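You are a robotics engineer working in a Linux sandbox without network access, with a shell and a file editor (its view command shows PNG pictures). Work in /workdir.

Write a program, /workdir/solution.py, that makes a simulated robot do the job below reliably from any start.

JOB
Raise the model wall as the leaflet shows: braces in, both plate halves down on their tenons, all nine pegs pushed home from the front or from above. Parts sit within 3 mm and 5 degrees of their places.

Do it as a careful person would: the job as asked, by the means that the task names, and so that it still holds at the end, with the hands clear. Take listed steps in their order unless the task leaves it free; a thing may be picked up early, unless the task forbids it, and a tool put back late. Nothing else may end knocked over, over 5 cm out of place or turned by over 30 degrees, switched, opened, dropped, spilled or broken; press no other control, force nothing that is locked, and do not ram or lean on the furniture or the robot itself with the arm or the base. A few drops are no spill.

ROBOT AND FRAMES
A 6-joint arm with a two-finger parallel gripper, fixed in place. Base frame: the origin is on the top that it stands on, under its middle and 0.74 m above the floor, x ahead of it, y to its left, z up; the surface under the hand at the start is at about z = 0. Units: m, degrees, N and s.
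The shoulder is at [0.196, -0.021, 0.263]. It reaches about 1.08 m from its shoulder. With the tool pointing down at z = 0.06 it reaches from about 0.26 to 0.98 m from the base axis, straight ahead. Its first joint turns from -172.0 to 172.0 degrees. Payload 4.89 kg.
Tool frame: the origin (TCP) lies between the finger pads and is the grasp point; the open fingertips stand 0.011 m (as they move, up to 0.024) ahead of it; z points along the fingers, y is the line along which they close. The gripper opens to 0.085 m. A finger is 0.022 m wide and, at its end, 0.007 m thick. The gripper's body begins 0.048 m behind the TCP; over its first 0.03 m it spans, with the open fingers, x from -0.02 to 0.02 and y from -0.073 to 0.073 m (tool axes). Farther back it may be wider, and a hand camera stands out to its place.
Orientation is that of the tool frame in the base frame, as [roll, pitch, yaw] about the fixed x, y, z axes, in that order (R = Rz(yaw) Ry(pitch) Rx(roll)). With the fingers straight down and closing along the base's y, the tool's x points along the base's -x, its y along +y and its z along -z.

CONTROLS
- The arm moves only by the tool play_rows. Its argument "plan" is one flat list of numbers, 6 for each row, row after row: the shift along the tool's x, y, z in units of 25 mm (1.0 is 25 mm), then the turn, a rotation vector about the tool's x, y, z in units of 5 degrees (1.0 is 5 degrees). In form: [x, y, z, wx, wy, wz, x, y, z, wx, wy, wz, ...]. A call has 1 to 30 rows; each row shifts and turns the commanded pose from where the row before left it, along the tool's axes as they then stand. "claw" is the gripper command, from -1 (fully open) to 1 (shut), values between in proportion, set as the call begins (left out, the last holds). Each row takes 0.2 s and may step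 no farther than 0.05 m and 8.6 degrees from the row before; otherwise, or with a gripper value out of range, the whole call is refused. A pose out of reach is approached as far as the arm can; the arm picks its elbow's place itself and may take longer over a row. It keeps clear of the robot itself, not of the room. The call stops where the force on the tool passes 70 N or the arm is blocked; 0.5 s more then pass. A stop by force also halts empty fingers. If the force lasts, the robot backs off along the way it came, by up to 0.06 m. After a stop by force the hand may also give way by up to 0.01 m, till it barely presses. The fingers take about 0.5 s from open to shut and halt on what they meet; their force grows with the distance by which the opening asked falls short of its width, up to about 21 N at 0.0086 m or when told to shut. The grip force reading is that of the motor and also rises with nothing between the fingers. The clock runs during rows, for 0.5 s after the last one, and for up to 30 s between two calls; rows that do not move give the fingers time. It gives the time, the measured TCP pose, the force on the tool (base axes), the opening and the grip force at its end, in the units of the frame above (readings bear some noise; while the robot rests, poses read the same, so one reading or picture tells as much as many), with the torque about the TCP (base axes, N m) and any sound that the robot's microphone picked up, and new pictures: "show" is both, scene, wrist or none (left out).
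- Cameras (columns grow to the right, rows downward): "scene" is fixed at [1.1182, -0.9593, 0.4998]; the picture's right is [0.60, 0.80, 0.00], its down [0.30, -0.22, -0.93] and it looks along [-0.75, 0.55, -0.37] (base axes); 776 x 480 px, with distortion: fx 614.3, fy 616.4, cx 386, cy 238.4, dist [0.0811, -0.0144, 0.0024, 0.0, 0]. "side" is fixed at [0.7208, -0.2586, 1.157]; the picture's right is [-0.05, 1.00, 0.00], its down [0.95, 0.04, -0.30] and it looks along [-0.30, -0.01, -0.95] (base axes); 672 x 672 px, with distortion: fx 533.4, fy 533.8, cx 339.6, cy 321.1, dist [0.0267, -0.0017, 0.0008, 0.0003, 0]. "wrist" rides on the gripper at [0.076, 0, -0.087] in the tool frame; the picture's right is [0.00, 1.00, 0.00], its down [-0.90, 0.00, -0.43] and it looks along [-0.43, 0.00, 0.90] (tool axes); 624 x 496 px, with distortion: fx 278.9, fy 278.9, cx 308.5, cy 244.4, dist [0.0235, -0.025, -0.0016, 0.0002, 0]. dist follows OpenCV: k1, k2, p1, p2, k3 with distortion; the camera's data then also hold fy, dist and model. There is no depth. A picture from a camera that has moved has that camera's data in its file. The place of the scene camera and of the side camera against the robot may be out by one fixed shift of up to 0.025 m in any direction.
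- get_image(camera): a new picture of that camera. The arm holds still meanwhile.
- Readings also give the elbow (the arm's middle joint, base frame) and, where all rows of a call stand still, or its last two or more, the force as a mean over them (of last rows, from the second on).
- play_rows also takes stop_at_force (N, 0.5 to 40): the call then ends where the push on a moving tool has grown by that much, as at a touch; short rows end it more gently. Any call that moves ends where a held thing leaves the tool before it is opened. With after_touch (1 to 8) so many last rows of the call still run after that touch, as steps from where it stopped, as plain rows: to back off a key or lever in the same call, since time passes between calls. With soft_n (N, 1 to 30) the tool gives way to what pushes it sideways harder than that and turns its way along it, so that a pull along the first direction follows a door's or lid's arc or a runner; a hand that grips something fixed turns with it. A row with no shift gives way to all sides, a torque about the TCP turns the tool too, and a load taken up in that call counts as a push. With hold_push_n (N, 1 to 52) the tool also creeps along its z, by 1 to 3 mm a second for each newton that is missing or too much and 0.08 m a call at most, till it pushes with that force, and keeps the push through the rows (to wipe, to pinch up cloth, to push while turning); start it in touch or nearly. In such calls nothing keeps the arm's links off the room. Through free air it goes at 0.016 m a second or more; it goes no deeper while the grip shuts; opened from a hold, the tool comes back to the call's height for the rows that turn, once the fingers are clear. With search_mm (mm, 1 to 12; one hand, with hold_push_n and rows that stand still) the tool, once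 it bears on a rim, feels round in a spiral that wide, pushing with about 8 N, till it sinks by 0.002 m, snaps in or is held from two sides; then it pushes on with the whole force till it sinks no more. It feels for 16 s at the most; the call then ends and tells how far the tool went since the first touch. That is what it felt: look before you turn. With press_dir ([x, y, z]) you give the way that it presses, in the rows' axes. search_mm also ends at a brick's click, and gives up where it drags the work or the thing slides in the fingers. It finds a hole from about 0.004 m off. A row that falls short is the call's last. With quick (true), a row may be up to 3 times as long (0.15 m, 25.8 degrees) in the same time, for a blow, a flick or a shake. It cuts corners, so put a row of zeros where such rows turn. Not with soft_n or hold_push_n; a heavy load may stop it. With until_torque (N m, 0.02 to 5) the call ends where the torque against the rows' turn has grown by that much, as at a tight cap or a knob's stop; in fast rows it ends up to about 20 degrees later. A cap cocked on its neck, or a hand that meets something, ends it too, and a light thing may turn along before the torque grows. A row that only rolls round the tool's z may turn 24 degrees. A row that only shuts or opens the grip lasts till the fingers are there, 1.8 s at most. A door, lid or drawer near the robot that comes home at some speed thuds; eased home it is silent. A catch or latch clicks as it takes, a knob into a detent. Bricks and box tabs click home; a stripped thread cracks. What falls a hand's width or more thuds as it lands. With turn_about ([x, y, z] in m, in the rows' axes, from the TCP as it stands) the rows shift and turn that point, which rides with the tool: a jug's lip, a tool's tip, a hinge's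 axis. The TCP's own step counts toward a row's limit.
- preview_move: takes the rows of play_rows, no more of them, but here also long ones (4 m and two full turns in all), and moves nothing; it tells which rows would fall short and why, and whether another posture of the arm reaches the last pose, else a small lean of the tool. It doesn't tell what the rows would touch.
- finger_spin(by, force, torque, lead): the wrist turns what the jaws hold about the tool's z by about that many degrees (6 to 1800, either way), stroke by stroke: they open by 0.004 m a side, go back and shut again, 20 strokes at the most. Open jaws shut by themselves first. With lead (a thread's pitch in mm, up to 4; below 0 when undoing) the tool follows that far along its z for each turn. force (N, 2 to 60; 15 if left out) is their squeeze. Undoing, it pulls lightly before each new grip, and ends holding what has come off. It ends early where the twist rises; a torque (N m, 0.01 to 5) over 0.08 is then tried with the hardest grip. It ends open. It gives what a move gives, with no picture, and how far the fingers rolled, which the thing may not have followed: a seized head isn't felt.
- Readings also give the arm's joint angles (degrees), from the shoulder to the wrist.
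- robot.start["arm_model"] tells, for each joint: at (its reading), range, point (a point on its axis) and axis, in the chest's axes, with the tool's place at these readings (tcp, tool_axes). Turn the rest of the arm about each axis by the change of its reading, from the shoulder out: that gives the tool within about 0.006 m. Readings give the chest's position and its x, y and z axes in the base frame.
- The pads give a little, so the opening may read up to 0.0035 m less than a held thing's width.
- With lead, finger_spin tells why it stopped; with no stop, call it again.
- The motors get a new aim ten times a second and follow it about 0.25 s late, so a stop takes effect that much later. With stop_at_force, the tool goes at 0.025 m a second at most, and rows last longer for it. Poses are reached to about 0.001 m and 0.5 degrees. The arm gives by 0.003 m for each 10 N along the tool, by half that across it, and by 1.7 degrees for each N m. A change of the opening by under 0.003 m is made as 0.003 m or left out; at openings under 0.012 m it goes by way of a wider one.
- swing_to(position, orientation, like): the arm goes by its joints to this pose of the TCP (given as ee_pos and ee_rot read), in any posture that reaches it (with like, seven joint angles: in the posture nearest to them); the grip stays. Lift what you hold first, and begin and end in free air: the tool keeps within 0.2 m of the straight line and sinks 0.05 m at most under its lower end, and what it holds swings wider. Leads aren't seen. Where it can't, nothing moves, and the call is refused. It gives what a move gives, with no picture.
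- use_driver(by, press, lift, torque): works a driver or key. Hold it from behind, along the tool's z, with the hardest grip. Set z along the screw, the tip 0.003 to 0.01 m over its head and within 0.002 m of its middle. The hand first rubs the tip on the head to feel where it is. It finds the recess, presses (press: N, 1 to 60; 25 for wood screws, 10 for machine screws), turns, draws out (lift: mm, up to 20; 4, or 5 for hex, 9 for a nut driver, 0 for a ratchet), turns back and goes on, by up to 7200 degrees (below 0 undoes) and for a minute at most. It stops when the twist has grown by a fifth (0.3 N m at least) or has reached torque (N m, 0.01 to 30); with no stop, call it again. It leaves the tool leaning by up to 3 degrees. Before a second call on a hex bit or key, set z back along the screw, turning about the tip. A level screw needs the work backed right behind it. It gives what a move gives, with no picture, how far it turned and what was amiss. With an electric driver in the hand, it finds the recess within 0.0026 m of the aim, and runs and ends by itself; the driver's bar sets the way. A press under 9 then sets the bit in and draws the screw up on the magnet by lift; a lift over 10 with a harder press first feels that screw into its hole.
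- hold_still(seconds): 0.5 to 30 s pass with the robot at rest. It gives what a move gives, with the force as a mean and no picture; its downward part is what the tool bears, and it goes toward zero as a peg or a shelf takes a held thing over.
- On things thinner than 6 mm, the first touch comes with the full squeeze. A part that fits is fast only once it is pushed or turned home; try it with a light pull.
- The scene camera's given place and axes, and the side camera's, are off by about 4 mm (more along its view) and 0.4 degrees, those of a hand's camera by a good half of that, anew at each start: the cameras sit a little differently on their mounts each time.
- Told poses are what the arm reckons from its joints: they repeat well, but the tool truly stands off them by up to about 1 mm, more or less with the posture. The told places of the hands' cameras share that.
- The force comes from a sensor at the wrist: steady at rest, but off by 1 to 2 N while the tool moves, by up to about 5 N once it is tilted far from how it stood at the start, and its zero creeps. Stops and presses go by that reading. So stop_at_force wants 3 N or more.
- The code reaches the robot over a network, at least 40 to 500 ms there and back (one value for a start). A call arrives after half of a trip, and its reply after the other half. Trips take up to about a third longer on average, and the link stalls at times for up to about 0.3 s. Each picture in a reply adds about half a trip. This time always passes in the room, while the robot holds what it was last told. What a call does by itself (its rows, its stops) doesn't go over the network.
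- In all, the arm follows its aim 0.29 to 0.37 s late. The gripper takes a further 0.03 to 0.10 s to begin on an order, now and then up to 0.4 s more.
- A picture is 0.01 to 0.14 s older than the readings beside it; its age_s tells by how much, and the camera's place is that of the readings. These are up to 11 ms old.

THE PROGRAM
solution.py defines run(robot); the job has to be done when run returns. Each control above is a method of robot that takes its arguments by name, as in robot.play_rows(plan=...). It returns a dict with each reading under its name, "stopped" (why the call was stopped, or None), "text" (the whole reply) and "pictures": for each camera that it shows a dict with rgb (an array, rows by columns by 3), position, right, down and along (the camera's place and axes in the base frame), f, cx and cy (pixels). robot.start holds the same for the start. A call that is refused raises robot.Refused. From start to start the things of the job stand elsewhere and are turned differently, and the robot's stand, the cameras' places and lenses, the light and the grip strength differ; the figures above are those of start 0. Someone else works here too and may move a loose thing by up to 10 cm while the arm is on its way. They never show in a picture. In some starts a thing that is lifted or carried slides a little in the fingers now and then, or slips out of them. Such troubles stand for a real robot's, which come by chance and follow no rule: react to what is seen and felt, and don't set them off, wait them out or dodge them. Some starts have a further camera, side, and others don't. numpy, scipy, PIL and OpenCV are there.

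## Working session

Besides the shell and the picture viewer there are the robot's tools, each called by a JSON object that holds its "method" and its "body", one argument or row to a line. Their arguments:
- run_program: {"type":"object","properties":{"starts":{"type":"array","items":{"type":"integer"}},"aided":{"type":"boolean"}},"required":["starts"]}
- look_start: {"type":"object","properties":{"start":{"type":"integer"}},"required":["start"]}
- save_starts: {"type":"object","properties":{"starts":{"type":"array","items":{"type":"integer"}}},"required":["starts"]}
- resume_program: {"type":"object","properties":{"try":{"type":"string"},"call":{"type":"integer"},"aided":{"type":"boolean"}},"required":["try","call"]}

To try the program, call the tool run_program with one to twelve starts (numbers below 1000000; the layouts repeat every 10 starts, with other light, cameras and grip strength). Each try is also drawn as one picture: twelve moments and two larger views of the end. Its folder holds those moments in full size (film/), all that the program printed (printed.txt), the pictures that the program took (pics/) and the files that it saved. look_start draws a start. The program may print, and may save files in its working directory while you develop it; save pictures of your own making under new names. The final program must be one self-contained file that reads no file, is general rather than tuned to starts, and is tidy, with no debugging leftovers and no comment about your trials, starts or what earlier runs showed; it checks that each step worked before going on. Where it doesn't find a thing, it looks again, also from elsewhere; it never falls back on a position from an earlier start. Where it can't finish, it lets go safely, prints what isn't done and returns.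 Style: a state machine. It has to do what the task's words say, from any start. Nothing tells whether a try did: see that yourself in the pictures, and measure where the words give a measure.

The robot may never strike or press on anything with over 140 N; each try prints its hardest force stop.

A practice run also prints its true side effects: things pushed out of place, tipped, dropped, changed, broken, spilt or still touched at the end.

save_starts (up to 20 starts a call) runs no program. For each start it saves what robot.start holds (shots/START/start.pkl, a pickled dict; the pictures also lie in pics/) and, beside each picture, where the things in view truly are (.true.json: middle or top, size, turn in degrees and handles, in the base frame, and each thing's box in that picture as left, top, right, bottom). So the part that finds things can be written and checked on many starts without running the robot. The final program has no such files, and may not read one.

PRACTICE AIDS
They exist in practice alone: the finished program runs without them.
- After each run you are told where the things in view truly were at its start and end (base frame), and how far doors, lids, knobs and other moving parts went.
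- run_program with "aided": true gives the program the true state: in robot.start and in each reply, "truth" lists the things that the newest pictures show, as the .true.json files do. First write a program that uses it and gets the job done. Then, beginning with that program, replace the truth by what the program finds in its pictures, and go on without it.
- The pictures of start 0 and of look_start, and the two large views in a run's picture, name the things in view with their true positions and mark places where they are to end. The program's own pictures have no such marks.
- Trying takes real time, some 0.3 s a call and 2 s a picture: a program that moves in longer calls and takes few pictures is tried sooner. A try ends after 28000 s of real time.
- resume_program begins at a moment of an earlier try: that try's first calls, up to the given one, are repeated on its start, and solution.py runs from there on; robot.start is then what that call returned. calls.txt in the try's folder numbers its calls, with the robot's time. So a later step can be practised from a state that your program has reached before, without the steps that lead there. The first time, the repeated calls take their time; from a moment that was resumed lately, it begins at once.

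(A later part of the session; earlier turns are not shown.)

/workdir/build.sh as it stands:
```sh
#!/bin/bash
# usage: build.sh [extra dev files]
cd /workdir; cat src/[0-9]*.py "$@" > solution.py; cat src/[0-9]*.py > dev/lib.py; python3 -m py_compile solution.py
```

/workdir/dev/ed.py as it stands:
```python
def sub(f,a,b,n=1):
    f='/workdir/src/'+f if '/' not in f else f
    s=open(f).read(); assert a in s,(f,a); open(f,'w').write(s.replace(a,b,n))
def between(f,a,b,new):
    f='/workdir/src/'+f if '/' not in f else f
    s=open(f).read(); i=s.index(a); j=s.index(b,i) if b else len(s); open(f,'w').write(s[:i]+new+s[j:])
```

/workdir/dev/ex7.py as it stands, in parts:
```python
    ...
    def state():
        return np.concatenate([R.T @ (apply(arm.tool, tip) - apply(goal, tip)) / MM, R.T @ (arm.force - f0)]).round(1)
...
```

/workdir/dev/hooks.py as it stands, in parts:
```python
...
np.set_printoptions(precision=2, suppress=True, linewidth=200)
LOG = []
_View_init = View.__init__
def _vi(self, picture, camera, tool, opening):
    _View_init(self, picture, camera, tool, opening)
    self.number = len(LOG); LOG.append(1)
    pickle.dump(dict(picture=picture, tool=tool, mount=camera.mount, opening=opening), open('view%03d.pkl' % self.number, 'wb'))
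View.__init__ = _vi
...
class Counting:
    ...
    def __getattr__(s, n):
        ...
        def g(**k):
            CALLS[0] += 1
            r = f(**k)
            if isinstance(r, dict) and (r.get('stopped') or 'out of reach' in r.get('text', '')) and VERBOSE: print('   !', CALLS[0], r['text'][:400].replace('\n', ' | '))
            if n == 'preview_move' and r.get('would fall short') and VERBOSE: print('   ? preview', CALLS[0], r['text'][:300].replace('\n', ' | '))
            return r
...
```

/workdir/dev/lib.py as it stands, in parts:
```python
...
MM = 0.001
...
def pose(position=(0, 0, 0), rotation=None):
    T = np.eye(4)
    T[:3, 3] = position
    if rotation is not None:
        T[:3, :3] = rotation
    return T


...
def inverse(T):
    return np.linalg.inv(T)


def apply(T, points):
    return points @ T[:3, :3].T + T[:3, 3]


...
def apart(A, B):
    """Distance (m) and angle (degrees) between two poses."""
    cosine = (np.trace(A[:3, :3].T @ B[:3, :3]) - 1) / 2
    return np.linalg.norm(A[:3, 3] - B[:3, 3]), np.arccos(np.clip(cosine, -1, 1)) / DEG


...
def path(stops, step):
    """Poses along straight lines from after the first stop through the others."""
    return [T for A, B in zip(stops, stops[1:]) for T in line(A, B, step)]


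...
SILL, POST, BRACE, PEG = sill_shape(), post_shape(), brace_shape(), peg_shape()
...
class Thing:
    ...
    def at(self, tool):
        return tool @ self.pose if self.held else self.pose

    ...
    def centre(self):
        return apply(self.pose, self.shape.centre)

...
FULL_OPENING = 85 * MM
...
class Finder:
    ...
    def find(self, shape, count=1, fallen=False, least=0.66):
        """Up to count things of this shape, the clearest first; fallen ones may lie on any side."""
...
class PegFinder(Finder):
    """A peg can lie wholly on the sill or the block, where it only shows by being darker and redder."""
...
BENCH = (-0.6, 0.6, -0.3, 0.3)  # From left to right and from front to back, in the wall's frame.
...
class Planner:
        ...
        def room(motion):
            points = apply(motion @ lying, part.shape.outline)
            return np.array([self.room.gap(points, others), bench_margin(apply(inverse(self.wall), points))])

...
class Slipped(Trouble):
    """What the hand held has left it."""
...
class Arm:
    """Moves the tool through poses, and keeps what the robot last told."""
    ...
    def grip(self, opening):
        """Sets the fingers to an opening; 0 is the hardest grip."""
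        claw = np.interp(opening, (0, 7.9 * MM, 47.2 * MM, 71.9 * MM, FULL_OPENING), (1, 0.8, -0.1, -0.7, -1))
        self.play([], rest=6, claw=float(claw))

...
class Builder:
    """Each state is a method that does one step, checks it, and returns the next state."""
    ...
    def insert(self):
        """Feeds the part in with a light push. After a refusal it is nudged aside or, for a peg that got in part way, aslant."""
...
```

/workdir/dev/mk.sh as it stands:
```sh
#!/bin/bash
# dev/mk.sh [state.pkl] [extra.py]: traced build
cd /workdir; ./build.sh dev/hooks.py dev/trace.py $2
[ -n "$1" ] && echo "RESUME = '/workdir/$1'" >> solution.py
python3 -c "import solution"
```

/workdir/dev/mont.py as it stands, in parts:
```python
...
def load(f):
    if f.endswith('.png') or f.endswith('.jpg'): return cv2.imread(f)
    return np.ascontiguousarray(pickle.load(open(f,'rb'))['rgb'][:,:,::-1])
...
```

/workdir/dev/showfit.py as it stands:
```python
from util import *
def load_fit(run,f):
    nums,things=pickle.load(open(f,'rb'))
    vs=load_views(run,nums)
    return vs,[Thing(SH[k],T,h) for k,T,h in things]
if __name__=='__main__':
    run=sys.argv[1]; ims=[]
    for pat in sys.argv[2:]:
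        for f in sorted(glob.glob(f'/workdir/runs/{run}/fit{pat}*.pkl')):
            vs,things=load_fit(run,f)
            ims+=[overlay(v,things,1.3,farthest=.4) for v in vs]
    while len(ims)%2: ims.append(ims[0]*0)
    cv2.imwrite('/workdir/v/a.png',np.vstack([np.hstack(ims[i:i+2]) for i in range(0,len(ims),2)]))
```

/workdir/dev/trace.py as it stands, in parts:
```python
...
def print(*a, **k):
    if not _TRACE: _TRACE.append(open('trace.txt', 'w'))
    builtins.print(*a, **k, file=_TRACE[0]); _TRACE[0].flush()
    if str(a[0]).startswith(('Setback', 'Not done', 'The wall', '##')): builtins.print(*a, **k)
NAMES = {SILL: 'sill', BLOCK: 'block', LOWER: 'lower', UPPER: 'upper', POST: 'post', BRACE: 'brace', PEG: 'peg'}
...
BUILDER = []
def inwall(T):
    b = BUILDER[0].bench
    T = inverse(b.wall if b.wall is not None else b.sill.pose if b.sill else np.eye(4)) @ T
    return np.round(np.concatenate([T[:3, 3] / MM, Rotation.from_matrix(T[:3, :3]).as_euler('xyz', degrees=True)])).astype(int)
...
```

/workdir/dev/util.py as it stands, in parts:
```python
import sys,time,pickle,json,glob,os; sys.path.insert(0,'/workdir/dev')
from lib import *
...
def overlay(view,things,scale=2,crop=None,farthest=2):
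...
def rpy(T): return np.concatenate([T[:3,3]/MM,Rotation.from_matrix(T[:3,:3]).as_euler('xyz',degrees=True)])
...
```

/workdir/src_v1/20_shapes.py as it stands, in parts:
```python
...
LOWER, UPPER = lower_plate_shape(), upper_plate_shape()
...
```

```bash
cd /workdir && export OMP_NUM_THREADS=1 OPENBLAS_NUM_THREADS=1 && ls runs/030_start41/fit1[2-4]*_f.pkl && grep -n -A12 "^search" runs/030_start41/trace.txt | tail -90 | cut -c1-200
```

```text
runs/030_start41/fit121_f.pkl
runs/030_start41/fit123_f.pkl
runs/030_start41/fit125_f.pkl
runs/030_start41/fit127_f.pkl
runs/030_start41/fit131_f.pkl
runs/030_start41/fit133_f.pkl
runs/030_start41/fit141_f.pkl
runs/030_start41/fit143_f.pkl
runs/030_start41/fit145_f.pkl
24-    fit brace v[11] [ 0.2 -0.   0.3  0.   0.  -0.1] s0.98 n231 
25-    fit brace v[11] [ 0.2 -0.6 -0.6 -0.   0.  -0.1] s0.98 n243 
26-    fit lower v[13] [ 1.1  0.1 -0.6 -0.3  0.3 -0.1] s0.80 n502 
27-    find upper v[10, 11, 12, 13] ['[-455 -184    0    0    0   88] s1.00'] others [61.7 59.5 59.  54.2] 15s
28-    find upper v[14, 15] ['[-454 -184   -1    0    0   88] s0.93'] others [71.3 69.3 67.1 63.5] 5s
29-choose [the left post] call 33 t 83
--
168:search [brace 3] call 192 t 381
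169-    fit block v[48] [ 0.6  0.6 -0.5  0.3 -0.1 -0.1] s0.92 n1229 
170-    fit brace v[48] [ 0.4 -0.8  1.9  0.3  0.1 -0.1] s0.94 n275 
171-    find brace v[48] ['[123 -85   9   0   0 -13] s0.99'] others [64.9 56.4 56.3 54.6] 3s
172-    find brace v[49, 50] ['[123 -85   9   0   0 -13] s0.95'] others [40.9 39.5 37.2 35.9] 3s
173-choose [brace 3] call 198 t 392
174-    job brace 3 [ 397 -103   11    0    0    7] cost 0.6  0s
175-approach [brace 3] call 198 t 392
176-    fit brace v[51] [-0.9  1.2 -0.6  0.1  0.1  0.1] s0.97 n251 
177-grasp [brace 3] call 201 t 402
178-    width 21.3
179-lift [brace 3] call 203 t 408
180-    fit brace held v[52] [-0.5  0.3 -0.1 -0.1 -0.2  0. ] s0.94 n192 
--
475:search [peg 7] call 588 t 1069
476-    fit peg v[121] [0. 0. 0. 0. 0. 0.] s0.00 n0 
477-    fit peg v[121] [0. 0. 0. 0. 0. 0.] s0.00 n0 
478-    fit peg v[121] [-0.9  1.3  1.1 -0.1 -0.1  0. ] s0.32 n131 
479-    fit peg v[121] [-1.   1.2  1.3 -0.3 -0.1  0. ] s0.22 n179 
480-    fit peg v[121] [-0.8  1.7  0.9 -0.2  0.   0.1] s0.25 n180 
481-    fit peg v[121] [-0.1  0.7  0.3 -0.2  0.1  0.1] s0.24 n180 
482-    fit peg v[121] [-1.   1.5  1.4 -0.3 -0.2 -0. ] s0.29 n168 
483-    find peg v[121] ['[265 -56  21 -43  84 -46] s0.63', '[277 -34  21  13  88 -74] s0.50', '[358  22  58  82  41 -33] s0.47'] others [44.9 44.9 41.8 41.8] 3s
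484-    find peg v[122, 123] [] others [23.9 23.9 23.9 23.9] 3s
485-    find peg v[124, 125] [] others [38.6 38.6 38.6 38.6] 3s
486-    find peg v[126, 127] [] others [31.1 31.1 31.1 31.1] 3s
487-    fit block v[128] [ 0.2  0.2 -0.8 -0.1 -0.  -0. ] s0.92 n520 
--
536:search [peg 7] call 657 t 1205
537-    fit block v[141] [-0.3  0.  -0.8  0.  -0.1  0.1] s0.96 n335 
538-    fit peg v[141] [ 0.2 -0.1 -0.   0.   0.  -0. ] s0.11 n80 
539-    fit peg v[141] [-1.6  1.5  0.5  0.  -0.1 -0. ] s0.21 n143 
540-    fit peg v[141] [ 0.7 -0.1  0.   0.   0.2 -0. ] s0.62 n80 
541-    fit peg v[141] [-0.5  0.3  0.  -0.1 -0.1 -0. ] s0.15 n95 
542-    fit peg v[141] [-0.1  0.   0.   0.  -0.  -0. ] s0.09 n95 
543-    fit peg v[141] [-0.9  0.2 -0.1 -0.  -0.2 -0. ] s0.31 n80 
544-    fit peg v[141] [-0.9 -0.3 -0.2  0.1 -0.3  0. ] s0.29 n80 
545-    fit peg v[141] [ 0.7  0.2  0.1 -0.   0.1 -0. ] s0.08 n140 
546-    find peg v[141] ['[419 108   6   0  85 156] s0.89', '[457 -48   7  83  45  61] s0.86', '[517  47   6   0  85  68] s0.81'] others [80.6 80.4 71.3 48.1] 2s
547-    find peg v[142, 143] [] others [49.5 48.6 47.2 47.2] 3s
548-    find peg v[144, 145] ['[483 -10   5   0  85  64] s0.67'] others [37.4 36.  36.  36. ] 2s
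--
589:search [peg 8] call 722 t 1310
590-choose [peg 8] call 722 t 1310
591-Setback in choose: no part for peg 8 can be taken
592-##   [peg 8] call 722, 0 s and 0 mm into the state, tool [  81 -100  199]
593-recover [peg 8] call 722 t 1310
594:search [peg 8] call 722 t 1310
595-choose [peg 8] call 722 t 1310
596-Setback in choose: no part for peg 8 can be taken
597-##   [peg 8] call 722, 0 s and 0 mm into the state, tool [  81 -100  199]
598-recover [peg 8] call 722 t 1310
599:search [peg 8] call 722 t 1310
600-choose [peg 8] call 722 t 1310
601-Setback in choose: no part for peg 8 can be taken
602-##   [peg 8] call 722, 0 s and 0 mm into the state, tool [  81 -100  199]
603-recover [peg 8] call 722 t 1310
604:search [peg 8] call 722 t 1310
605-choose [peg 8] call 722 t 1310
606-Setback in choose: no part for peg 8 can be taken
607-##   [peg 8] call 722, 0 s and 0 mm into the state, tool [  81 -100  199]
608-recover [peg 8] call 722 t 1310
609:search [peg 8] call 722 t 1310
610-choose [peg 8] call 722 t 1310
611-Setback in choose: no part for peg 8 can be taken
612-##   [peg 8] call 722, 0 s and 0 mm into the state, tool [  81 -100  199]
613-recover [peg 8] call 722 t 1310
614:search [peg 8] call 722 t 1310
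615-choose [peg 8] call 722 t 1310
616-Setback in choose: no part for peg 8 can be taken
617-##   [peg 8] call 722, 0 s and 0 mm into the state, tool [  81 -100  199]
618-recover [peg 8] call 722 t 1310
619:search [peg 8] call 722 t 1310
620-choose [peg 8] call 722 t 1310
621-Setback in choose: no part for peg 8 can be taken
622-##   [peg 8] call 722, 0 s and 0 mm into the state, tool [  81 -100  199]
623-recover [peg 8] call 722 t 1310
624:search [peg 8] call 722 t 1310
625-choose [peg 8] call 722 t 1310
626-finish [peg 8] call 722 t 1310
627-report [peg 8] call 724 t 1323
628-Not done: peg 8
629-## 724 calls, 1919 s real, 147 s cpu, 1323 s robot
```

```bash
cd /workdir && export OMP_NUM_THREADS=1 OPENBLAS_NUM_THREADS=1 && cat > dev/t41.py <<'EOF'
from showfit import *
run='030_start41'
ims=[]
for n in (121,131,133,141,145):
    vs,things=load_fit(run,f'runs/{run}/fit{n}_f.pkl')
    wall=[t for t in things if t.shape is SILL][0].pose; W=inverse(wall)
    known=[t for t in things if not (t.shape is PEG and abs(t.pose[2,2])<0.9 and t.centre[2]<0.1)]
    t0=time.time()
    f=PegFinder(vs,known,wall,BENCH)
    log={}
    fit=f.fit
    def logged(*a,**k):
        s,t=fit(*a,**k); log[t]=s; return s,t
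    f.fit=logged
    r=f.find(PEG,3,fallen=True,least=0.45)
    print(n,[(rpy(W@t.pose).round(0),round(log[t],2)) for t in r],np.round(sorted(log.values(),reverse=True)[:5],2),'%.0fs'%(time.time()-t0))
    ims.append(np.hstack([overlay(vs[0],r,1),cv2.cvtColor((np.nan_to_num(f.maps[0])*127+128).astype(np.uint8),cv2.COLOR_GRAY2BGR)]))
cv2.imwrite('v/a.png',np.vstack([ims[0],ims[1],ims[3]]))
EOF
python3 dev/t41.py
```

```text
121 [(array([-43., -28.,  18., -28.,  84., -31.]), np.float64(0.56))] [0.56 0.42 0.37 0.   0.  ] 5s
131 [(array([ 206., -262.,    7.,   -7.,   85.,   86.]), np.float64(0.91))] [0.91 0.58 0.54 0.43 0.  ] 7s
133 [(array([ 206., -261.,    8.,   -7.,   84.,   87.]), np.float64(0.9))] [0.9  0.53 0.48 0.35 0.35] 5s
141 [] [0.16 0.16 0.   0.   0.  ] 4s
145 [] [0. 0. 0. 0. 0.] 6s
```

View /workdir/v/a.png

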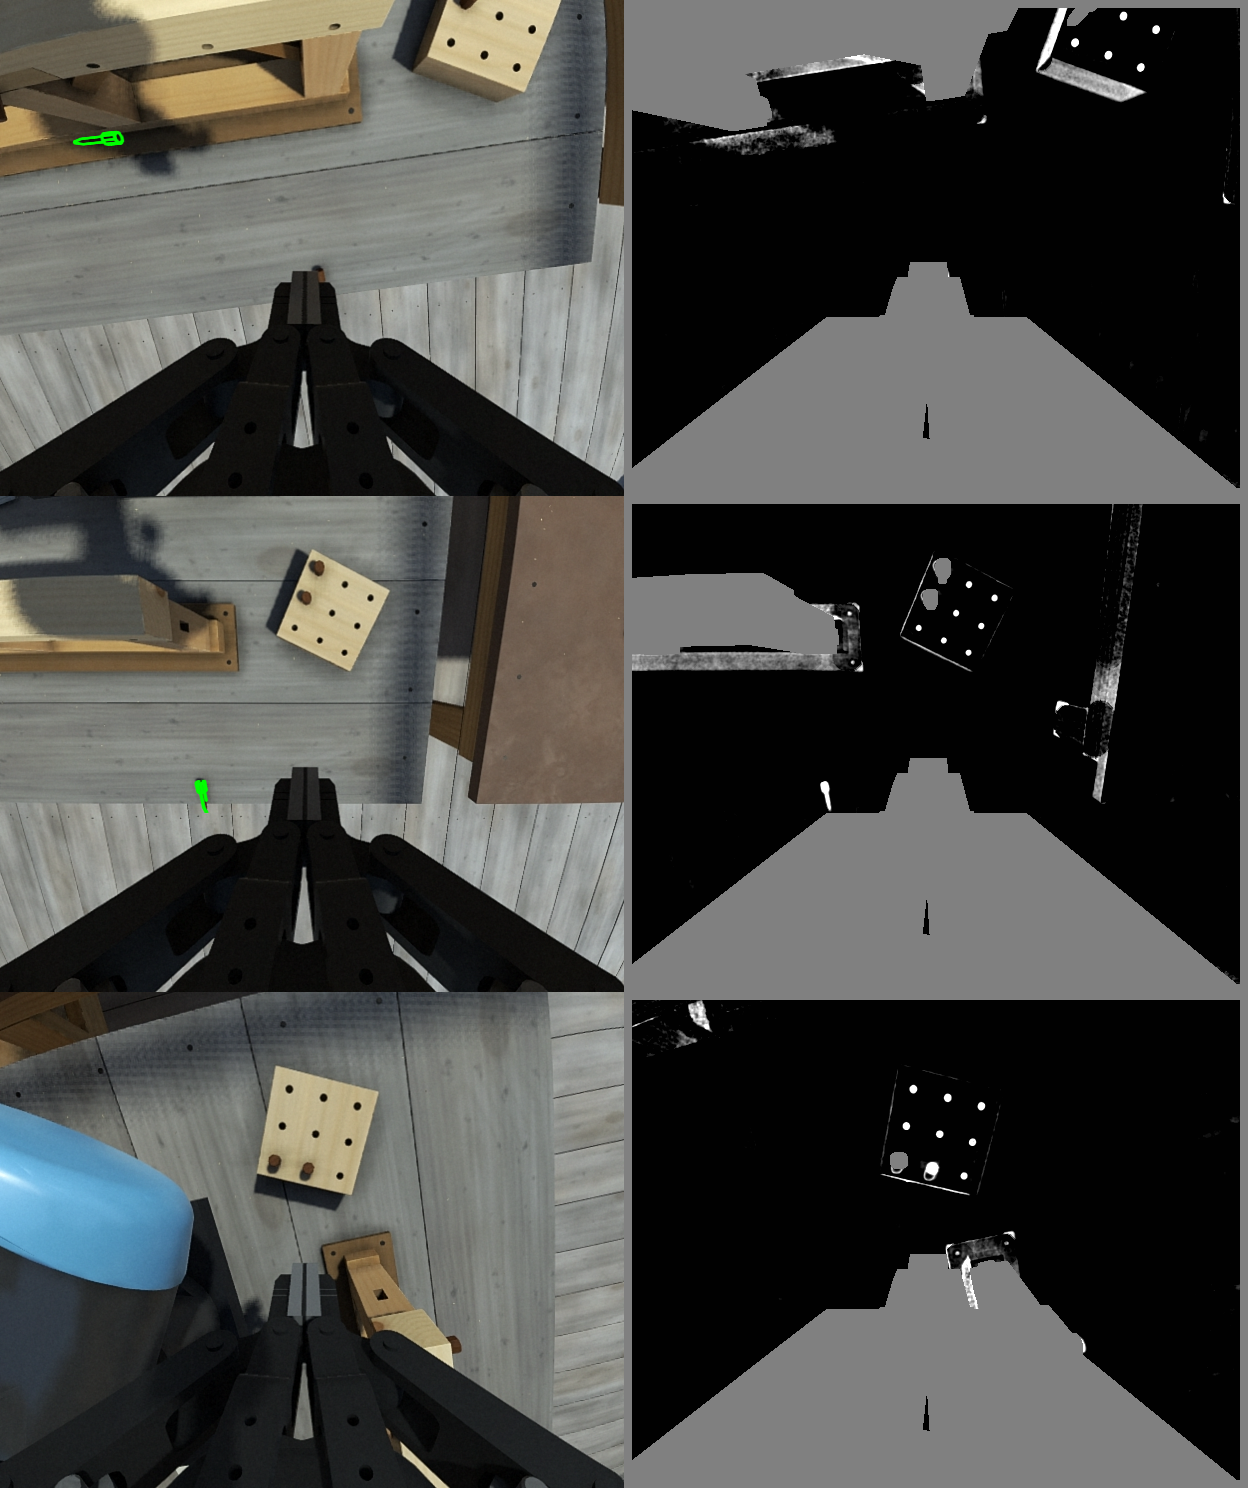

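```bash
cd /workdir && export OMP_NUM_THREADS=1 OPENBLAS_NUM_THREADS=1 && python3 - <<'EOF'
import sys; sys.path.insert(0,'/workdir/dev')
from ed import *
sub('/workdir/dev/hooks.py',"opening=opening), open(","opening=opening, truth=TRUTH[0]), open(")
sub('/workdir/dev/hooks.py',"LOG = []","LOG = []\nTRUTH = [None]")
sub('/workdir/dev/hooks.py',"            r = f(**k)\n","            r = f(**k)\n            if isinstance(r, dict) and r.get('truth'): TRUTH[0] = r['truth']\n")
EOF
cat > dev/drops.py <<'EOF'

# ---- dev: forced drops, to exercise the recovery
DROP_P = {POST: 0.3, BRACE: 0.3, LOWER: 0.55, UPPER: 0.55, PEG: 0.35}
DROP = dict(left=None, rng=None, count=collections.Counter())
_play = Arm.play
def _dplay(self, poses, rest=0, **options):
    poses = list(poses)
    if DROP['left'] is not None and BUILDER[0].room.held and poses:
        gone = np.cumsum([apart(A, B)[0] for A, B in zip([self.aim] + poses, poses)])
        if gone[-1] > DROP['left']:
            k = int(np.searchsorted(gone, DROP['left'])) + 1
            DROP['left'] = None
            _play(self, poses[:k])
            part = BUILDER[0].room.held
            print('    DROP', NAMES[part.shape], 'at', inwall(part.at(self.tool)))
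            claw = np.interp(self.opening + 9 * MM, (0, 7.9 * MM, 47.2 * MM, 71.9 * MM, FULL_OPENING), (1, 0.8, -0.1, -0.7, -1))
            try: _play(self, poses[k:k + 1], rest=3, claw=float(claw))
            except Slipped: pass
            self.grip(0)
            raise Slipped('dropped on purpose')
        DROP['left'] -= gone[-1]
    return _play(self, poses, rest, **options)
Arm.play = _dplay
_tstep0 = Builder.step
def _dstep(self, state):
    if DROP['rng'] is None: DROP['rng'] = np.random.default_rng(int(self.arm.robot.start['pictures']['wrist']['rgb'].astype(int).sum()))
    if state.__name__ == 'lift' and self.job.berth is None:
        shape = self.room.held.shape
        if DROP['rng'].uniform() < DROP_P[shape] and DROP['count'][shape] < (5 if shape is PEG else 2):
            DROP['left'] = DROP['rng'].uniform(0.02, 0.32); DROP['count'][shape] += 1
    elif state.__name__ != 'carry': DROP['left'] = None
    r = _tstep0(self, state)
    if state.__name__ == 'search' and TRUTH[0] and self.bench.wall is not None:
        W = inverse(self.bench.wall)
        for t in TRUTH[0]:
            if 'centre' in t:
                c = apply(W, np.array(t['centre'], float))
                near = min([np.linalg.norm(apply(W, o.centre) - c) for o in self.room.things])
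                if near > 0.008: print('    truth unmatched', t['name'], np.round(c / MM), t.get('yaw'), 'nearest %.0f' % (near / MM))
    return r
Builder.step = _dstep
_print = print
def print(*a, **k):
    if str(a[0]).startswith(('Setback', '##   [')): a = (' ' + a[0],) + a[1:]
    _print(*a, **k)
EOF
dev/mk.sh "" dev/drops.py; python3 -c "
import json,glob
print(json.load(open(sorted(glob.glob('/workdir/shots/0/*wrist*.true.json')+glob.glob('/workdir/shots/0/pics/*wrist*.true.json'))[0])))" | cut -c1-600
```

```text
{'time_s': 0.0, 'things': [{'name': 'model post', 'centre': [0.494, -0.444, 0.02], 'size': [0.04, 0.044, 0.191], 'yaw': 77.0, 'tilt': 90, 'foot_top_z': [0.0, 0.04], 'box': [262, 372, 373, 418]}, {'name': 'model post', 'centre': [0.378, -0.414, 0.02], 'size': [0.04, 0.044, 0.191], 'yaw': 82.0, 'tilt': 90, 'foot_top_z': [0.0, 0.04], 'box': [277, 322, 403, 371]}, {'name': 'model post', 'centre': [0.486, -0.189, 0.02], 'size': [0.04, 0.044, 0.191], 'yaw': 109.0, 'tilt': 90, 'foot_top_z': [0.0, 0.04], 'box': [409, 381, 454, 420]}, {'name': 'knee brace', 'centre': [0.399, -0.215, 0.009], 'size': [0.
```

{"method": "run_program", "body": {
  "starts": [50,51,52,53,54,55,56,57,58,59],
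  "aided": true
}}

```text
start 50: the program did not end by itself; ended at 29420 s after 14384 calls; force stops 0; side effects: wm brace2 is still touched; picture: runs/031_start50/film.png
truly, at the start (base frame, m): model post middle [0.494, -0.444, 0.02], turned 77.0 degrees; model post middle [0.378, -0.414, 0.02], turned 82.0 degrees; model post middle [0.486, -0.189, 0.02], turned 109.0 degrees; knee brace middle [0.399, -0.215, 0.009], turned 92.0 degrees; knee brace middle [0.379, -0.029, 0.009], turned 77.0 degrees; knee brace middle [0.466, -0.003, 0.009], turned 70.0 degrees; knee brace middle [0.457, 0.142, 0.009], turned 98.0 degrees; lower plate half middle [0.303, -0.624, 0.024], turned -176.0 degrees; upper plate half middle [0.31, -0.766, 0.024], turned 165.0 degrees; headed peg middle [0.282, 0.13, 0.037], turned 94.0 degrees; headed peg middle [0.242, 0.127, 0.037], turned 94.0 degrees; headed peg middle [0.202, 0.125, 0.037], turned 94.0 degrees; headed peg middle [0.28, 0.17, 0.037], turned 94.0 degrees; headed peg middle [0.24, 0.167, 0.037], turned 94.0 degrees; headed peg middle [0.2, 0.165, 0.037], turned 94.0 degrees; headed peg middle [0.277, 0.21, 0.037], turned 94.0 degrees
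truly, at the end (base frame, m): model post middle [0.27, -0.025, 0.114], turned -90.0 degrees; model post middle [0.27, -0.26, 0.114], turned 90.0 degrees; model post middle [0.27, -0.475, 0.114], turned -90.0 degrees; knee brace middle [0.269, -0.212, 0.161], turned 90.0 degrees; knee brace middle [0.269, -0.308, 0.161], turned -90.0 degrees; knee brace middle [0.471, -0.361, 0.023], turned 0.0 degrees; knee brace middle [0.27, -0.427, 0.161], turned -91.0 degrees; lower plate half middle [0.303, -0.624, 0.024], turned -176.0 degrees; upper plate half middle [0.31, -0.766, 0.024], turned 165.0 degrees; headed peg middle [0.282, 0.13, 0.037], turned 94.0 degrees; headed peg middle [0.242, 0.127, 0.037], turned 94.0 degrees; headed peg middle [0.202, 0.125, 0.037], turned 94.0 degrees; headed peg middle [0.28, 0.17, 0.037], turned 94.0 degrees; headed peg middle [0.24, 0.167, 0.037], turned 94.0 degrees; headed peg middle [0.2, 0.165, 0.037], turned 94.0 degrees; headed peg middle [0.277, 0.21, 0.037], turned 94.0 degrees

start 51: the program ran to its end; ended at 1386 s after 847 calls; force stops 0; side effects: none; picture: runs/031_start51/film.png
truly, at the start (base frame, m): model post middle [0.527, -0.424, 0.02], turned 91.0 degrees; model post middle [0.439, -0.399, 0.02], turned 83.0 degrees; model post middle [0.544, -0.187, 0.02], turned 86.0 degrees; knee brace middle [0.422, -0.207, 0.009], turned 101.0 degrees; knee brace middle [0.433, -0.062, 0.009], turned 116.0 degrees; knee brace middle [0.539, 0.041, 0.009], turned 80.0 degrees; knee brace middle [0.428, 0.138, 0.009], turned 97.0 degrees; lower plate half middle [0.323, -0.602, 0.024], turned 171.0 degrees; upper plate half middle [0.394, -0.71, 0.024], turned 178.0 degrees; headed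 peg middle [0.31, 0.12, 0.037], turned 65.0 degrees; headed peg middle [0.274, 0.137, 0.037], turned 65.0 degrees; headed peg middle [0.237, 0.154, 0.037], turned 65.0 degrees; headed peg middle [0.327, 0.156, 0.037], turned 65.0 degrees; headed peg middle [0.29, 0.173, 0.037], turned 65.0 degrees; headed peg middle [0.254, 0.19, 0.037], turned 65.0 degrees; headed peg middle [0.344, 0.192, 0.037], turned 65.0 degrees
truly, at the end (base frame, m): model post middle [0.32, -0.475, 0.114], turned -90.0 degrees; model post middle [0.32, -0.26, 0.114], turned 90.0 degrees; model post middle [0.32, -0.025, 0.114], turned 91.0 degrees; knee brace middle [0.32, -0.308, 0.161], turned 90.0 degrees; knee brace middle [0.321, -0.212, 0.161], turned -91.0 degrees; knee brace middle [0.32, -0.427, 0.161], turned -90.0 degrees; knee brace middle [0.321, -0.073, 0.161], turned -89.0 degrees; lower plate half middle [0.32, -0.359, 0.212], turned 90.0 degrees; upper plate half middle [0.321, -0.152, 0.212], turned 90.0 degrees; headed peg middle [0.31, 0.12, 0.037], turned 65.0 degrees; headed peg middle [0.274, 0.137, 0.037], turned 65.0 degrees; headed peg middle [0.237, 0.154, 0.037], turned 65.0 degrees; headed peg middle [0.327, 0.156, 0.037], turned 65.0 degrees; headed peg middle [0.29, 0.173, 0.037], turned 65.0 degrees; headed peg middle [0.254, 0.19, 0.037], turned 65.0 degrees; headed peg middle [0.418, 0.023, 0.005], turned 170.0 degrees
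Not done: peg 1, peg 3, peg 4, peg 5, peg 6, peg 7, peg 8, peg 9
## 847 calls, 2425 s real, 130 s cpu, 1386 s robot

start 52: the program ran to its end; ended at 15292 s after 8988 calls; force stops 1, the hardest at 70 N; side effects: none; picture: runs/031_start52/film.png
truly, at the start (base frame, m): model post middle [0.539, -0.421, 0.02], turned 100.0 degrees; model post middle [0.441, -0.407, 0.02], turned 86.0 degrees; model post middle [0.544, -0.183, 0.02], turned 80.0 degrees; knee brace middle [0.451, -0.196, 0.009], turned 82.0 degrees; knee brace middle [0.405, -0.041, 0.009], turned 91.0 degrees; knee brace middle [0.532, 0.025, 0.009], turned 93.0 degrees; knee brace middle [0.416, 0.18, 0.009], turned 85.0 degrees; lower plate half middle [0.327, -0.591, 0.024], turned 11.0 degrees; upper plate half middle [0.296, -0.744, 0.024], turned -156.0 degrees; headed peg middle [0.354, 0.107, 0.037], turned 88.0 degrees; headed peg middle [0.314, 0.108, 0.037], turned 88.0 degrees; headed peg middle [0.274, 0.11, 0.037], turned 88.0 degrees; headed peg middle [0.355, 0.147, 0.037], turned 88.0 degrees; headed peg middle [0.315, 0.148, 0.037], turned 88.0 degrees; headed peg middle [0.275, 0.15, 0.037], turned 88.0 degrees; headed peg middle [0.356, 0.187, 0.037], turned 88.0 degrees
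truly, at the end (base frame, m): model post middle [0.32, -0.475, 0.114], turned 90.0 degrees; model post middle [0.32, -0.26, 0.114], turned 90.0 degrees; model post middle [0.32, -0.025, 0.114], turned 89.0 degrees; knee brace middle [0.32, -0.307, 0.161], turned -90.0 degrees; knee brace middle [0.319, -0.213, 0.161], turned -90.0 degrees; knee brace middle [0.319, -0.428, 0.161], turned -90.0 degrees; knee brace middle [0.319, -0.072, 0.161], turned -90.0 degrees; lower plate half middle [0.319, -0.358, 0.212], turned 90.0 degrees; upper plate half middle [0.319, -0.151, 0.212], turned 90.0 degrees; headed peg middle [0.329, -0.341, 0.198], turned -90.0 degrees; headed peg middle [0.328, -0.179, 0.198], turned -106.0 degrees; headed peg middle [0.33, -0.105, 0.198], turned -90.0 degrees; headed peg middle [0.328, -0.475, 0.198], turned 13.0 degrees; headed peg middle [0.101, 0.206, 0.005], turned 9.0 degrees; headed peg middle [0.328, -0.26, 0.198], turned -90.0 degrees; headed peg middle [0.319, -0.294, 0.223], turned -149.0 degrees
Not done: peg 9
## 8988 calls, 17160 s real, 2612 s cpu, 15292 s robot

start 53: the program ran to its end; ended at 1881 s after 894 calls; force stops 0; side effects: none; picture: runs/031_start53/film.png
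truly, at the start (base frame, m): model post middle [0.517, -0.415, 0.02], turned 89.0 degrees; model post middle [0.423, -0.407, 0.02], turned 92.0 degrees; model post middle [0.552, -0.202, 0.02], turned 94.0 degrees; knee brace middle [0.421, -0.21, 0.009], turned 93.0 degrees; knee brace middle [0.415, -0.018, 0.009], turned 100.0 degrees; knee brace middle [0.507, 0.023, 0.009], turned 104.0 degrees; knee brace middle [0.39, 0.146, 0.009], turned 65.0 degrees; lower plate half middle [0.409, -0.583, 0.024], turned -176.0 degrees; upper plate half middle [0.431, -0.697, 0.024], turned -15.0 degrees; headed peg middle [0.307, 0.118, 0.037], turned 93.0 degrees; headed peg middle [0.267, 0.116, 0.037], turned 93.0 degrees; headed peg middle [0.227, 0.115, 0.037], turned 93.0 degrees; headed peg middle [0.305, 0.158, 0.037], turned 93.0 degrees; headed peg middle [0.265, 0.156, 0.037], turned 93.0 degrees; headed peg middle [0.225, 0.155, 0.037], turned 93.0 degrees; headed peg middle [0.303, 0.198, 0.037], turned 93.0 degrees
truly, at the end (base frame, m): model post middle [0.32, -0.26, 0.114], turned 90.0 degrees; model post middle [0.32, -0.025, 0.114], turned 90.0 degrees; model post middle [0.32, -0.475, 0.114], turned 90.0 degrees; knee brace middle [0.32, -0.308, 0.161], turned -90.0 degrees; knee brace middle [0.319, -0.073, 0.161], turned -90.0 degrees; knee brace middle [0.32, -0.427, 0.161], turned -90.0 degrees; knee brace middle [0.32, -0.213, 0.161], turned -90.0 degrees; lower plate half middle [0.32, -0.359, 0.212], turned 90.0 degrees; upper plate half middle [0.319, -0.151, 0.212], turned 90.0 degrees; headed peg middle [0.319, -0.226, 0.223], turned 134.0 degrees; headed peg middle [0.267, 0.116, 0.037], turned 93.0 degrees; headed peg middle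 [0.227, 0.115, 0.037], turned 93.0 degrees; headed peg middle [0.426, -0.183, 0.005], turned 168.0 degrees; headed peg middle [0.265, 0.156, 0.037], turned 93.0 degrees; headed peg middle [0.225, 0.154, 0.037], turned 93.0 degrees; headed peg middle [0.319, -0.294, 0.223], turned 129.0 degrees
Not done: peg 3, peg 4, peg 5, peg 7, peg 8, peg 9
## 894 calls, 2753 s real, 499 s cpu, 1881 s robot

start 54: the program ran to its end; ended at 2825 s after 1607 calls; force stops 0; side effects: none; picture: runs/031_start54/film.png
truly, at the start (base frame, m): model post middle [0.678, 0.052, 0.02], turned 139.0 degrees; model post middle [0.598, 0.002, 0.02], turned 138.0 degrees; model post middle [0.527, 0.225, 0.02], turned 155.0 degrees; knee brace middle [0.458, 0.126, 0.009], turned 133.0 degrees; knee brace middle [0.332, 0.291, 0.009], turned 152.0 degrees; knee brace middle [0.362, 0.365, 0.009], turned 129.0 degrees; knee brace middle [0.218, 0.462, 0.009], turned 98.0 degrees; lower plate half middle [0.687, -0.157, 0.024], turned 43.0 degrees; upper plate half middle [0.736, -0.27, 0.024], turned -150.0 degrees; headed peg middle [0.156, 0.322, 0.037], turned 107.0 degrees; headed peg middle [0.118, 0.31, 0.037], turned 107.0 degrees; headed peg middle [0.08, 0.298, 0.037], turned 107.0 degrees; headed peg middle [0.144, 0.36, 0.037], turned 107.0 degrees; headed peg middle [0.106, 0.348, 0.037], turned 107.0 degrees; headed peg middle [0.068, 0.336, 0.037], turned 107.0 degrees; headed peg middle [0.132, 0.399, 0.037], turned 107.0 degrees
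truly, at the end (base frame, m): model post middle [0.41, 0.042, 0.114], turned 135.0 degrees; model post middle [0.244, 0.208, 0.114], turned 135.0 degrees; model post middle [0.562, -0.11, 0.114], turned -45.0 degrees; knee brace middle [0.278, 0.174, 0.161], turned -45.0 degrees; knee brace middle [0.443, 0.009, 0.161], turned -45.0 degrees; knee brace middle [0.528, -0.077, 0.161], turned -45.0 degrees; knee brace middle [0.376, 0.075, 0.161], turned -45.0 degrees; lower plate half middle [0.479, -0.028, 0.212], turned 135.0 degrees; upper plate half middle [0.332, 0.118, 0.212], turned 135.0 degrees; headed peg middle [0.359, 0.105, 0.198], turned 134.0 degrees; headed peg middle [0.25, 0.215, 0.198], turned 135.0 degrees; headed peg middle [0.392, 0.229, 0.005], turned 30.0 degrees; headed peg middle [0.512, -0.046, 0.198], turned 133.0 degrees; headed peg middle [0.473, -0.008, 0.198], turned -18.0 degrees; headed peg middle [0.416, 0.048, 0.198], turned 136.0 degrees; headed peg middle [0.433, 0.018, 0.223], turned -106.0 degrees
The wall is raised and pegged.
## 1607 calls, 4534 s real, 401 s cpu, 2825 s robot

start 55: the program ran to its end; ended at 3598 s after 1829 calls; force stops 0; side effects: none; picture: runs/031_start55/film.png
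truly, at the start (base frame, m): model post middle [0.609, 0.162, 0.02], turned 134.0 degrees; model post middle [0.546, 0.054, 0.02], turned 121.0 degrees; model post middle [0.456, 0.326, 0.02], turned 132.0 degrees; knee brace middle [0.437, 0.222, 0.009], turned -54.0 degrees; knee brace middle [0.323, 0.322, 0.009], turned 127.0 degrees; knee brace middle [0.313, 0.477, 0.009], turned 145.0 degrees; knee brace middle [0.143, 0.457, 0.009], turned 150.0 degrees; lower plate half middle [0.606, -0.138, 0.024], turned -134.0 degrees; upper plate half middle [0.699, -0.221, 0.024], turned 52.0 degrees; headed peg middle [0.083, 0.339, 0.037], turned 146.0 degrees; headed peg middle [0.06, 0.306, 0.037], turned 146.0 degrees; headed peg middle [0.038, 0.272, 0.037], turned 146.0 degrees; headed peg middle [0.05, 0.361, 0.037], turned 146.0 degrees; headed peg middle [0.027, 0.328, 0.037], turned 146.0 degrees; headed peg middle [0.005, 0.295, 0.037], turned 146.0 degrees; headed peg middle [0.016, 0.384, 0.037], turned 146.0 degrees
truly, at the end (base frame, m): model post middle [0.173, 0.279, 0.114], turned -46.0 degrees; model post middle [0.339, 0.113, 0.114], turned 135.0 degrees; model post middle [0.491, -0.039, 0.114], turned -45.0 degrees; knee brace middle [0.305, 0.147, 0.161], turned -45.0 degrees; knee brace middle [0.207, 0.244, 0.161], turned -45.0 degrees; knee brace middle [0.458, -0.006, 0.161], turned -45.0 degrees; knee brace middle [0.373, 0.078, 0.161], turned -46.0 degrees; lower plate half middle [0.408, 0.043, 0.212], turned 135.0 degrees; upper plate half middle [0.262, 0.189, 0.212], turned 135.0 degrees; headed peg middle [0.346, 0.119, 0.198], turned 135.0 degrees; headed peg middle [0.15, 0.358, 0.005], turned 155.0 degrees; headed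 peg middle [0.038, 0.272, 0.037], turned 146.0 degrees; headed peg middle [0.362, 0.089, 0.223], turned -134.0 degrees; headed peg middle [0.499, -0.031, 0.198], turned 136.0 degrees; headed peg middle [0.005, 0.295, 0.037], turned 146.0 degrees; headed peg middle [0.105, 0.309, 0.005], turned -33.0 degrees
Not done: peg 5, peg 7, peg 8, peg 9
## 1829 calls, 5232 s real, 825 s cpu, 3598 s robot

start 56: the program ran to its end; ended at 2054 s after 751 calls; force stops 0; side effects: none; picture: runs/031_start56/film.png
truly, at the start (base frame, m): model post middle [0.531, -0.43, 0.02], turned 82.0 degrees; model post middle [0.457, -0.427, 0.02], turned 89.0 degrees; model post middle [0.518, -0.203, 0.02], turned 81.0 degrees; knee brace middle [0.427, -0.216, 0.009], turned 82.0 degrees; knee brace middle [0.431, -0.064, 0.009], turned 92.0 degrees; knee brace middle [0.529, 0.034, 0.009], turned 72.0 degrees; knee brace middle [0.435, 0.155, 0.009], turned 107.0 degrees; lower plate half middle [0.424, -0.594, 0.024], turned 180.0 degrees; upper plate half middle [0.404, -0.715, 0.024], turned -21.0 degrees; headed peg middle [0.315, 0.118, 0.037], turned 98.0 degrees; headed peg middle [0.275, 0.112, 0.037], turned 98.0 degrees; headed peg middle [0.236, 0.106, 0.037], turned 98.0 degrees; headed peg middle [0.309, 0.157, 0.037], turned 98.0 degrees; headed peg middle [0.269, 0.151, 0.037], turned 98.0 degrees; headed peg middle [0.23, 0.146, 0.037], turned 98.0 degrees; headed peg middle [0.303, 0.197, 0.037], turned 98.0 degrees
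truly, at the end (base frame, m): model post middle [0.32, -0.025, 0.114], turned -90.0 degrees; model post middle [0.32, -0.26, 0.114], turned 90.0 degrees; model post middle [0.318, -0.472, 0.115], turned -90.0 degrees; knee brace middle [0.32, -0.308, 0.161], turned -90.0 degrees; knee brace middle [0.32, -0.212, 0.161], turned -90.0 degrees; knee brace middle [0.314, -0.422, 0.16], turned -85.0 degrees; knee brace middle [0.321, -0.073, 0.161], turned -89.0 degrees; lower plate half middle [0.381, -0.458, 0.129], turned 135.0 degrees; upper plate half middle [0.404, -0.715, 0.024], turned -21.0 degrees; headed peg middle [0.315, 0.118, 0.037], turned 98.0 degrees; headed peg middle [0.275, 0.112, 0.037], turned 98.0 degrees; headed peg middle [0.236, 0.106, 0.037], turned 98.0 degrees; headed peg middle [0.309, 0.157, 0.037], turned 98.0 degrees; headed peg middle [0.269, 0.151, 0.037], turned 98.0 degrees; headed peg middle [0.23, 0.146, 0.037], turned 98.0 degrees; headed peg middle [0.303, 0.197, 0.037], turned 98.0 degrees
Not done: the lower plate half, the upper plate half, peg 1, peg 2, peg 3, peg 4, peg 5, peg 6, peg 7, peg 8, peg 9
## 751 calls, 3191 s real, 816 s cpu, 2054 s robot

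start 57: the program ran to its end; ended at 3029 s after 1643 calls; force stops 0; side effects: none; picture: runs/031_start57/film.png
truly, at the start (base frame, m): model post middle [0.523, -0.41, 0.02], turned 91.0 degrees; model post middle [0.442, -0.391, 0.02], turned 98.0 degrees; model post middle [0.542, -0.195, 0.02], turned 86.0 degrees; knee brace middle [0.43, -0.219, 0.009], turned 137.0 degrees; knee brace middle [0.457, -0.075, 0.009], turned 79.0 degrees; knee brace middle [0.533, 0.003, 0.009], turned 84.0 degrees; knee brace middle [0.462, 0.172, 0.009], turned 120.0 degrees; lower plate half middle [0.353, -0.587, 0.024], turned -6.0 degrees; upper plate half middle [0.406, -0.74, 0.024], turned 178.0 degrees; headed peg middle [0.297, 0.126, 0.037], turned 95.0 degrees; headed peg middle [0.257, 0.122, 0.037], turned 95.0 degrees; headed peg middle [0.217, 0.119, 0.037], turned 95.0 degrees; headed peg middle [0.293, 0.166, 0.037], turned 95.0 degrees; headed peg middle [0.253, 0.162, 0.037], turned 95.0 degrees; headed peg middle [0.214, 0.159, 0.037], turned 95.0 degrees; headed peg middle [0.29, 0.205, 0.037], turned 95.0 degrees
truly, at the end (base frame, m): model post middle [0.32, -0.26, 0.114], turned 90.0 degrees; model post middle [0.32, -0.475, 0.114], turned -90.0 degrees; model post middle [0.32, -0.025, 0.114], turned 90.0 degrees; knee brace middle [0.32, -0.073, 0.161], turned -90.0 degrees; knee brace middle [0.473, -0.236, 0.009], turned -5.0 degrees; knee brace middle [0.32, -0.427, 0.161], turned -90.0 degrees; knee brace middle [0.319, -0.309, 0.161], turned -92.0 degrees; lower plate half middle [0.353, -0.587, 0.024], turned -6.0 degrees; upper plate half middle [0.406, -0.74, 0.024], turned 178.0 degrees; headed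 peg middle [0.297, 0.126, 0.037], turned 95.0 degrees; headed peg middle [0.257, 0.122, 0.037], turned 95.0 degrees; headed peg middle [0.217, 0.119, 0.037], turned 95.0 degrees; headed peg middle [0.293, 0.166, 0.037], turned 95.0 degrees; headed peg middle [0.253, 0.162, 0.037], turned 95.0 degrees; headed peg middle [0.214, 0.159, 0.037], turned 95.0 degrees; headed peg middle [0.29, 0.205, 0.037], turned 95.0 degrees
Not done: brace 3, the lower plate half, the upper plate half, peg 1, peg 2, peg 3, peg 4, peg 5, peg 6, peg 7, peg 8, peg 9
## 1643 calls, 3625 s real, 441 s cpu, 3028 s robot

start 58: the program ran to its end; ended at 2426 s after 1352 calls; force stops 0; side effects: none; picture: runs/031_start58/film.png
truly, at the start (base frame, m): model post middle [0.66, 0.082, 0.02], turned 123.0 degrees; model post middle [0.598, 0.007, 0.02], turned 129.0 degrees; model post middle [0.505, 0.237, 0.02], turned 150.0 degrees; knee brace middle [0.436, 0.148, 0.009], turned 129.0 degrees; knee brace middle [0.318, 0.259, 0.009], turned 131.0 degrees; knee brace middle [0.351, 0.377, 0.009], turned 151.0 degrees; knee brace middle [0.188, 0.444, 0.009], turned 132.0 degrees; lower plate half middle [0.712, -0.098, 0.024], turned -132.0 degrees; upper plate half middle [0.777, -0.229, 0.024], turned -150.0 degrees; headed peg middle [0.166, 0.34, 0.037], turned 127.0 degrees; headed peg middle [0.134, 0.317, 0.037], turned 127.0 degrees; headed peg middle [0.102, 0.293, 0.037], turned 127.0 degrees; headed peg middle [0.142, 0.372, 0.037], turned 127.0 degrees; headed peg middle [0.11, 0.349, 0.037], turned 127.0 degrees; headed peg middle [0.078, 0.325, 0.037], turned 127.0 degrees; headed peg middle [0.118, 0.405, 0.037], turned 127.0 degrees
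truly, at the end (base frame, m): model post middle [0.244, 0.208, 0.114], turned -46.0 degrees; model post middle [0.562, -0.11, 0.114], turned -45.0 degrees; model post middle [0.41, 0.042, 0.114], turned -45.0 degrees; knee brace middle [0.377, 0.075, 0.161], turned -45.0 degrees; knee brace middle [0.443, 0.008, 0.161], turned -45.0 degrees; knee brace middle [0.277, 0.175, 0.161], turned -45.0 degrees; knee brace middle [0.529, -0.077, 0.161], turned -45.0 degrees; lower plate half middle [0.48, -0.028, 0.212], turned 135.0 degrees; upper plate half middle [0.334, 0.119, 0.212], turned 135.0 degrees; headed peg middle [0.417, 0.048, 0.198], turned 135.0 degrees; headed peg middle [0.308, 0.158, 0.198], turned -38.0 degrees; headed peg middle [0.25, 0.215, 0.198], turned -45.0 degrees; headed peg middle [0.569, -0.103, 0.198], turned -45.0 degrees; headed peg middle [0.473, -0.009, 0.198], turned -23.0 degrees; headed peg middle [0.36, 0.106, 0.198], turned -45.0 degrees; headed peg middle [0.434, 0.018, 0.223], turned -133.0 degrees
The wall is raised and pegged.
## 1352 calls, 3782 s real, 338 s cpu, 2426 s robot

start 59: the program ran to its end; ended at 2554 s after 1286 calls; force stops 0; side effects: none; picture: runs/031_start59/film.png
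truly, at the start (base frame, m): model post middle [0.531, -0.414, 0.02], turned 79.0 degrees; model post middle [0.442, -0.469, 0.02], turned 90.0 degrees; model post middle [0.528, -0.18, 0.02], turned 90.0 degrees; knee brace middle [0.442, -0.227, 0.009], turned 119.0 degrees; knee brace middle [0.408, -0.034, 0.009], turned 94.0 degrees; knee brace middle [0.549, 0.002, 0.009], turned 106.0 degrees; knee brace middle [0.441, 0.164, 0.009], turned 89.0 degrees; lower plate half middle [0.344, -0.615, 0.024], turned 179.0 degrees; upper plate half middle [0.332, -0.736, 0.024], turned -23.0 degrees; headed peg middle [0.33, 0.104, 0.037], turned 85.0 degrees; headed peg middle [0.29, 0.107, 0.037], turned 85.0 degrees; headed peg middle [0.25, 0.11, 0.037], turned 85.0 degrees; headed peg middle [0.333, 0.144, 0.037], turned 85.0 degrees; headed peg middle [0.294, 0.147, 0.037], turned 85.0 degrees; headed peg middle [0.254, 0.15, 0.037], turned 85.0 degrees; headed peg middle [0.337, 0.184, 0.037], turned 85.0 degrees
truly, at the end (base frame, m): model post middle [0.32, -0.475, 0.114], turned -90.0 degrees; model post middle [0.32, -0.025, 0.114], turned -90.0 degrees; model post middle [0.32, -0.26, 0.114], turned 90.0 degrees; knee brace middle [0.32, -0.428, 0.161], turned -90.0 degrees; knee brace middle [0.319, -0.073, 0.161], turned -91.0 degrees; knee brace middle [0.319, -0.213, 0.161], turned 90.0 degrees; knee brace middle [0.32, -0.307, 0.161], turned -90.0 degrees; lower plate half middle [0.32, -0.359, 0.212], turned 90.0 degrees; upper plate half middle [0.32, -0.151, 0.212], turned 90.0 degrees; headed peg middle [0.319, -0.226, 0.223], turned 44.0 degrees; headed peg middle [0.329, -0.395, 0.198], turned -90.0 degrees; headed peg middle [0.329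, -0.179, 0.198], turned 89.0 degrees; headed peg middle [0.32, -0.294, 0.223], turned 122.0 degrees; headed peg middle [0.329, -0.475, 0.198], turned 2.0 degrees; headed peg middle [0.329, -0.341, 0.198], turned 108.0 degrees; headed peg middle [0.328, -0.26, 0.198], turned 90.0 degrees
Not done: peg 8, peg 9
## 1286 calls, 3863 s real, 471 s cpu, 2554 s robot
```

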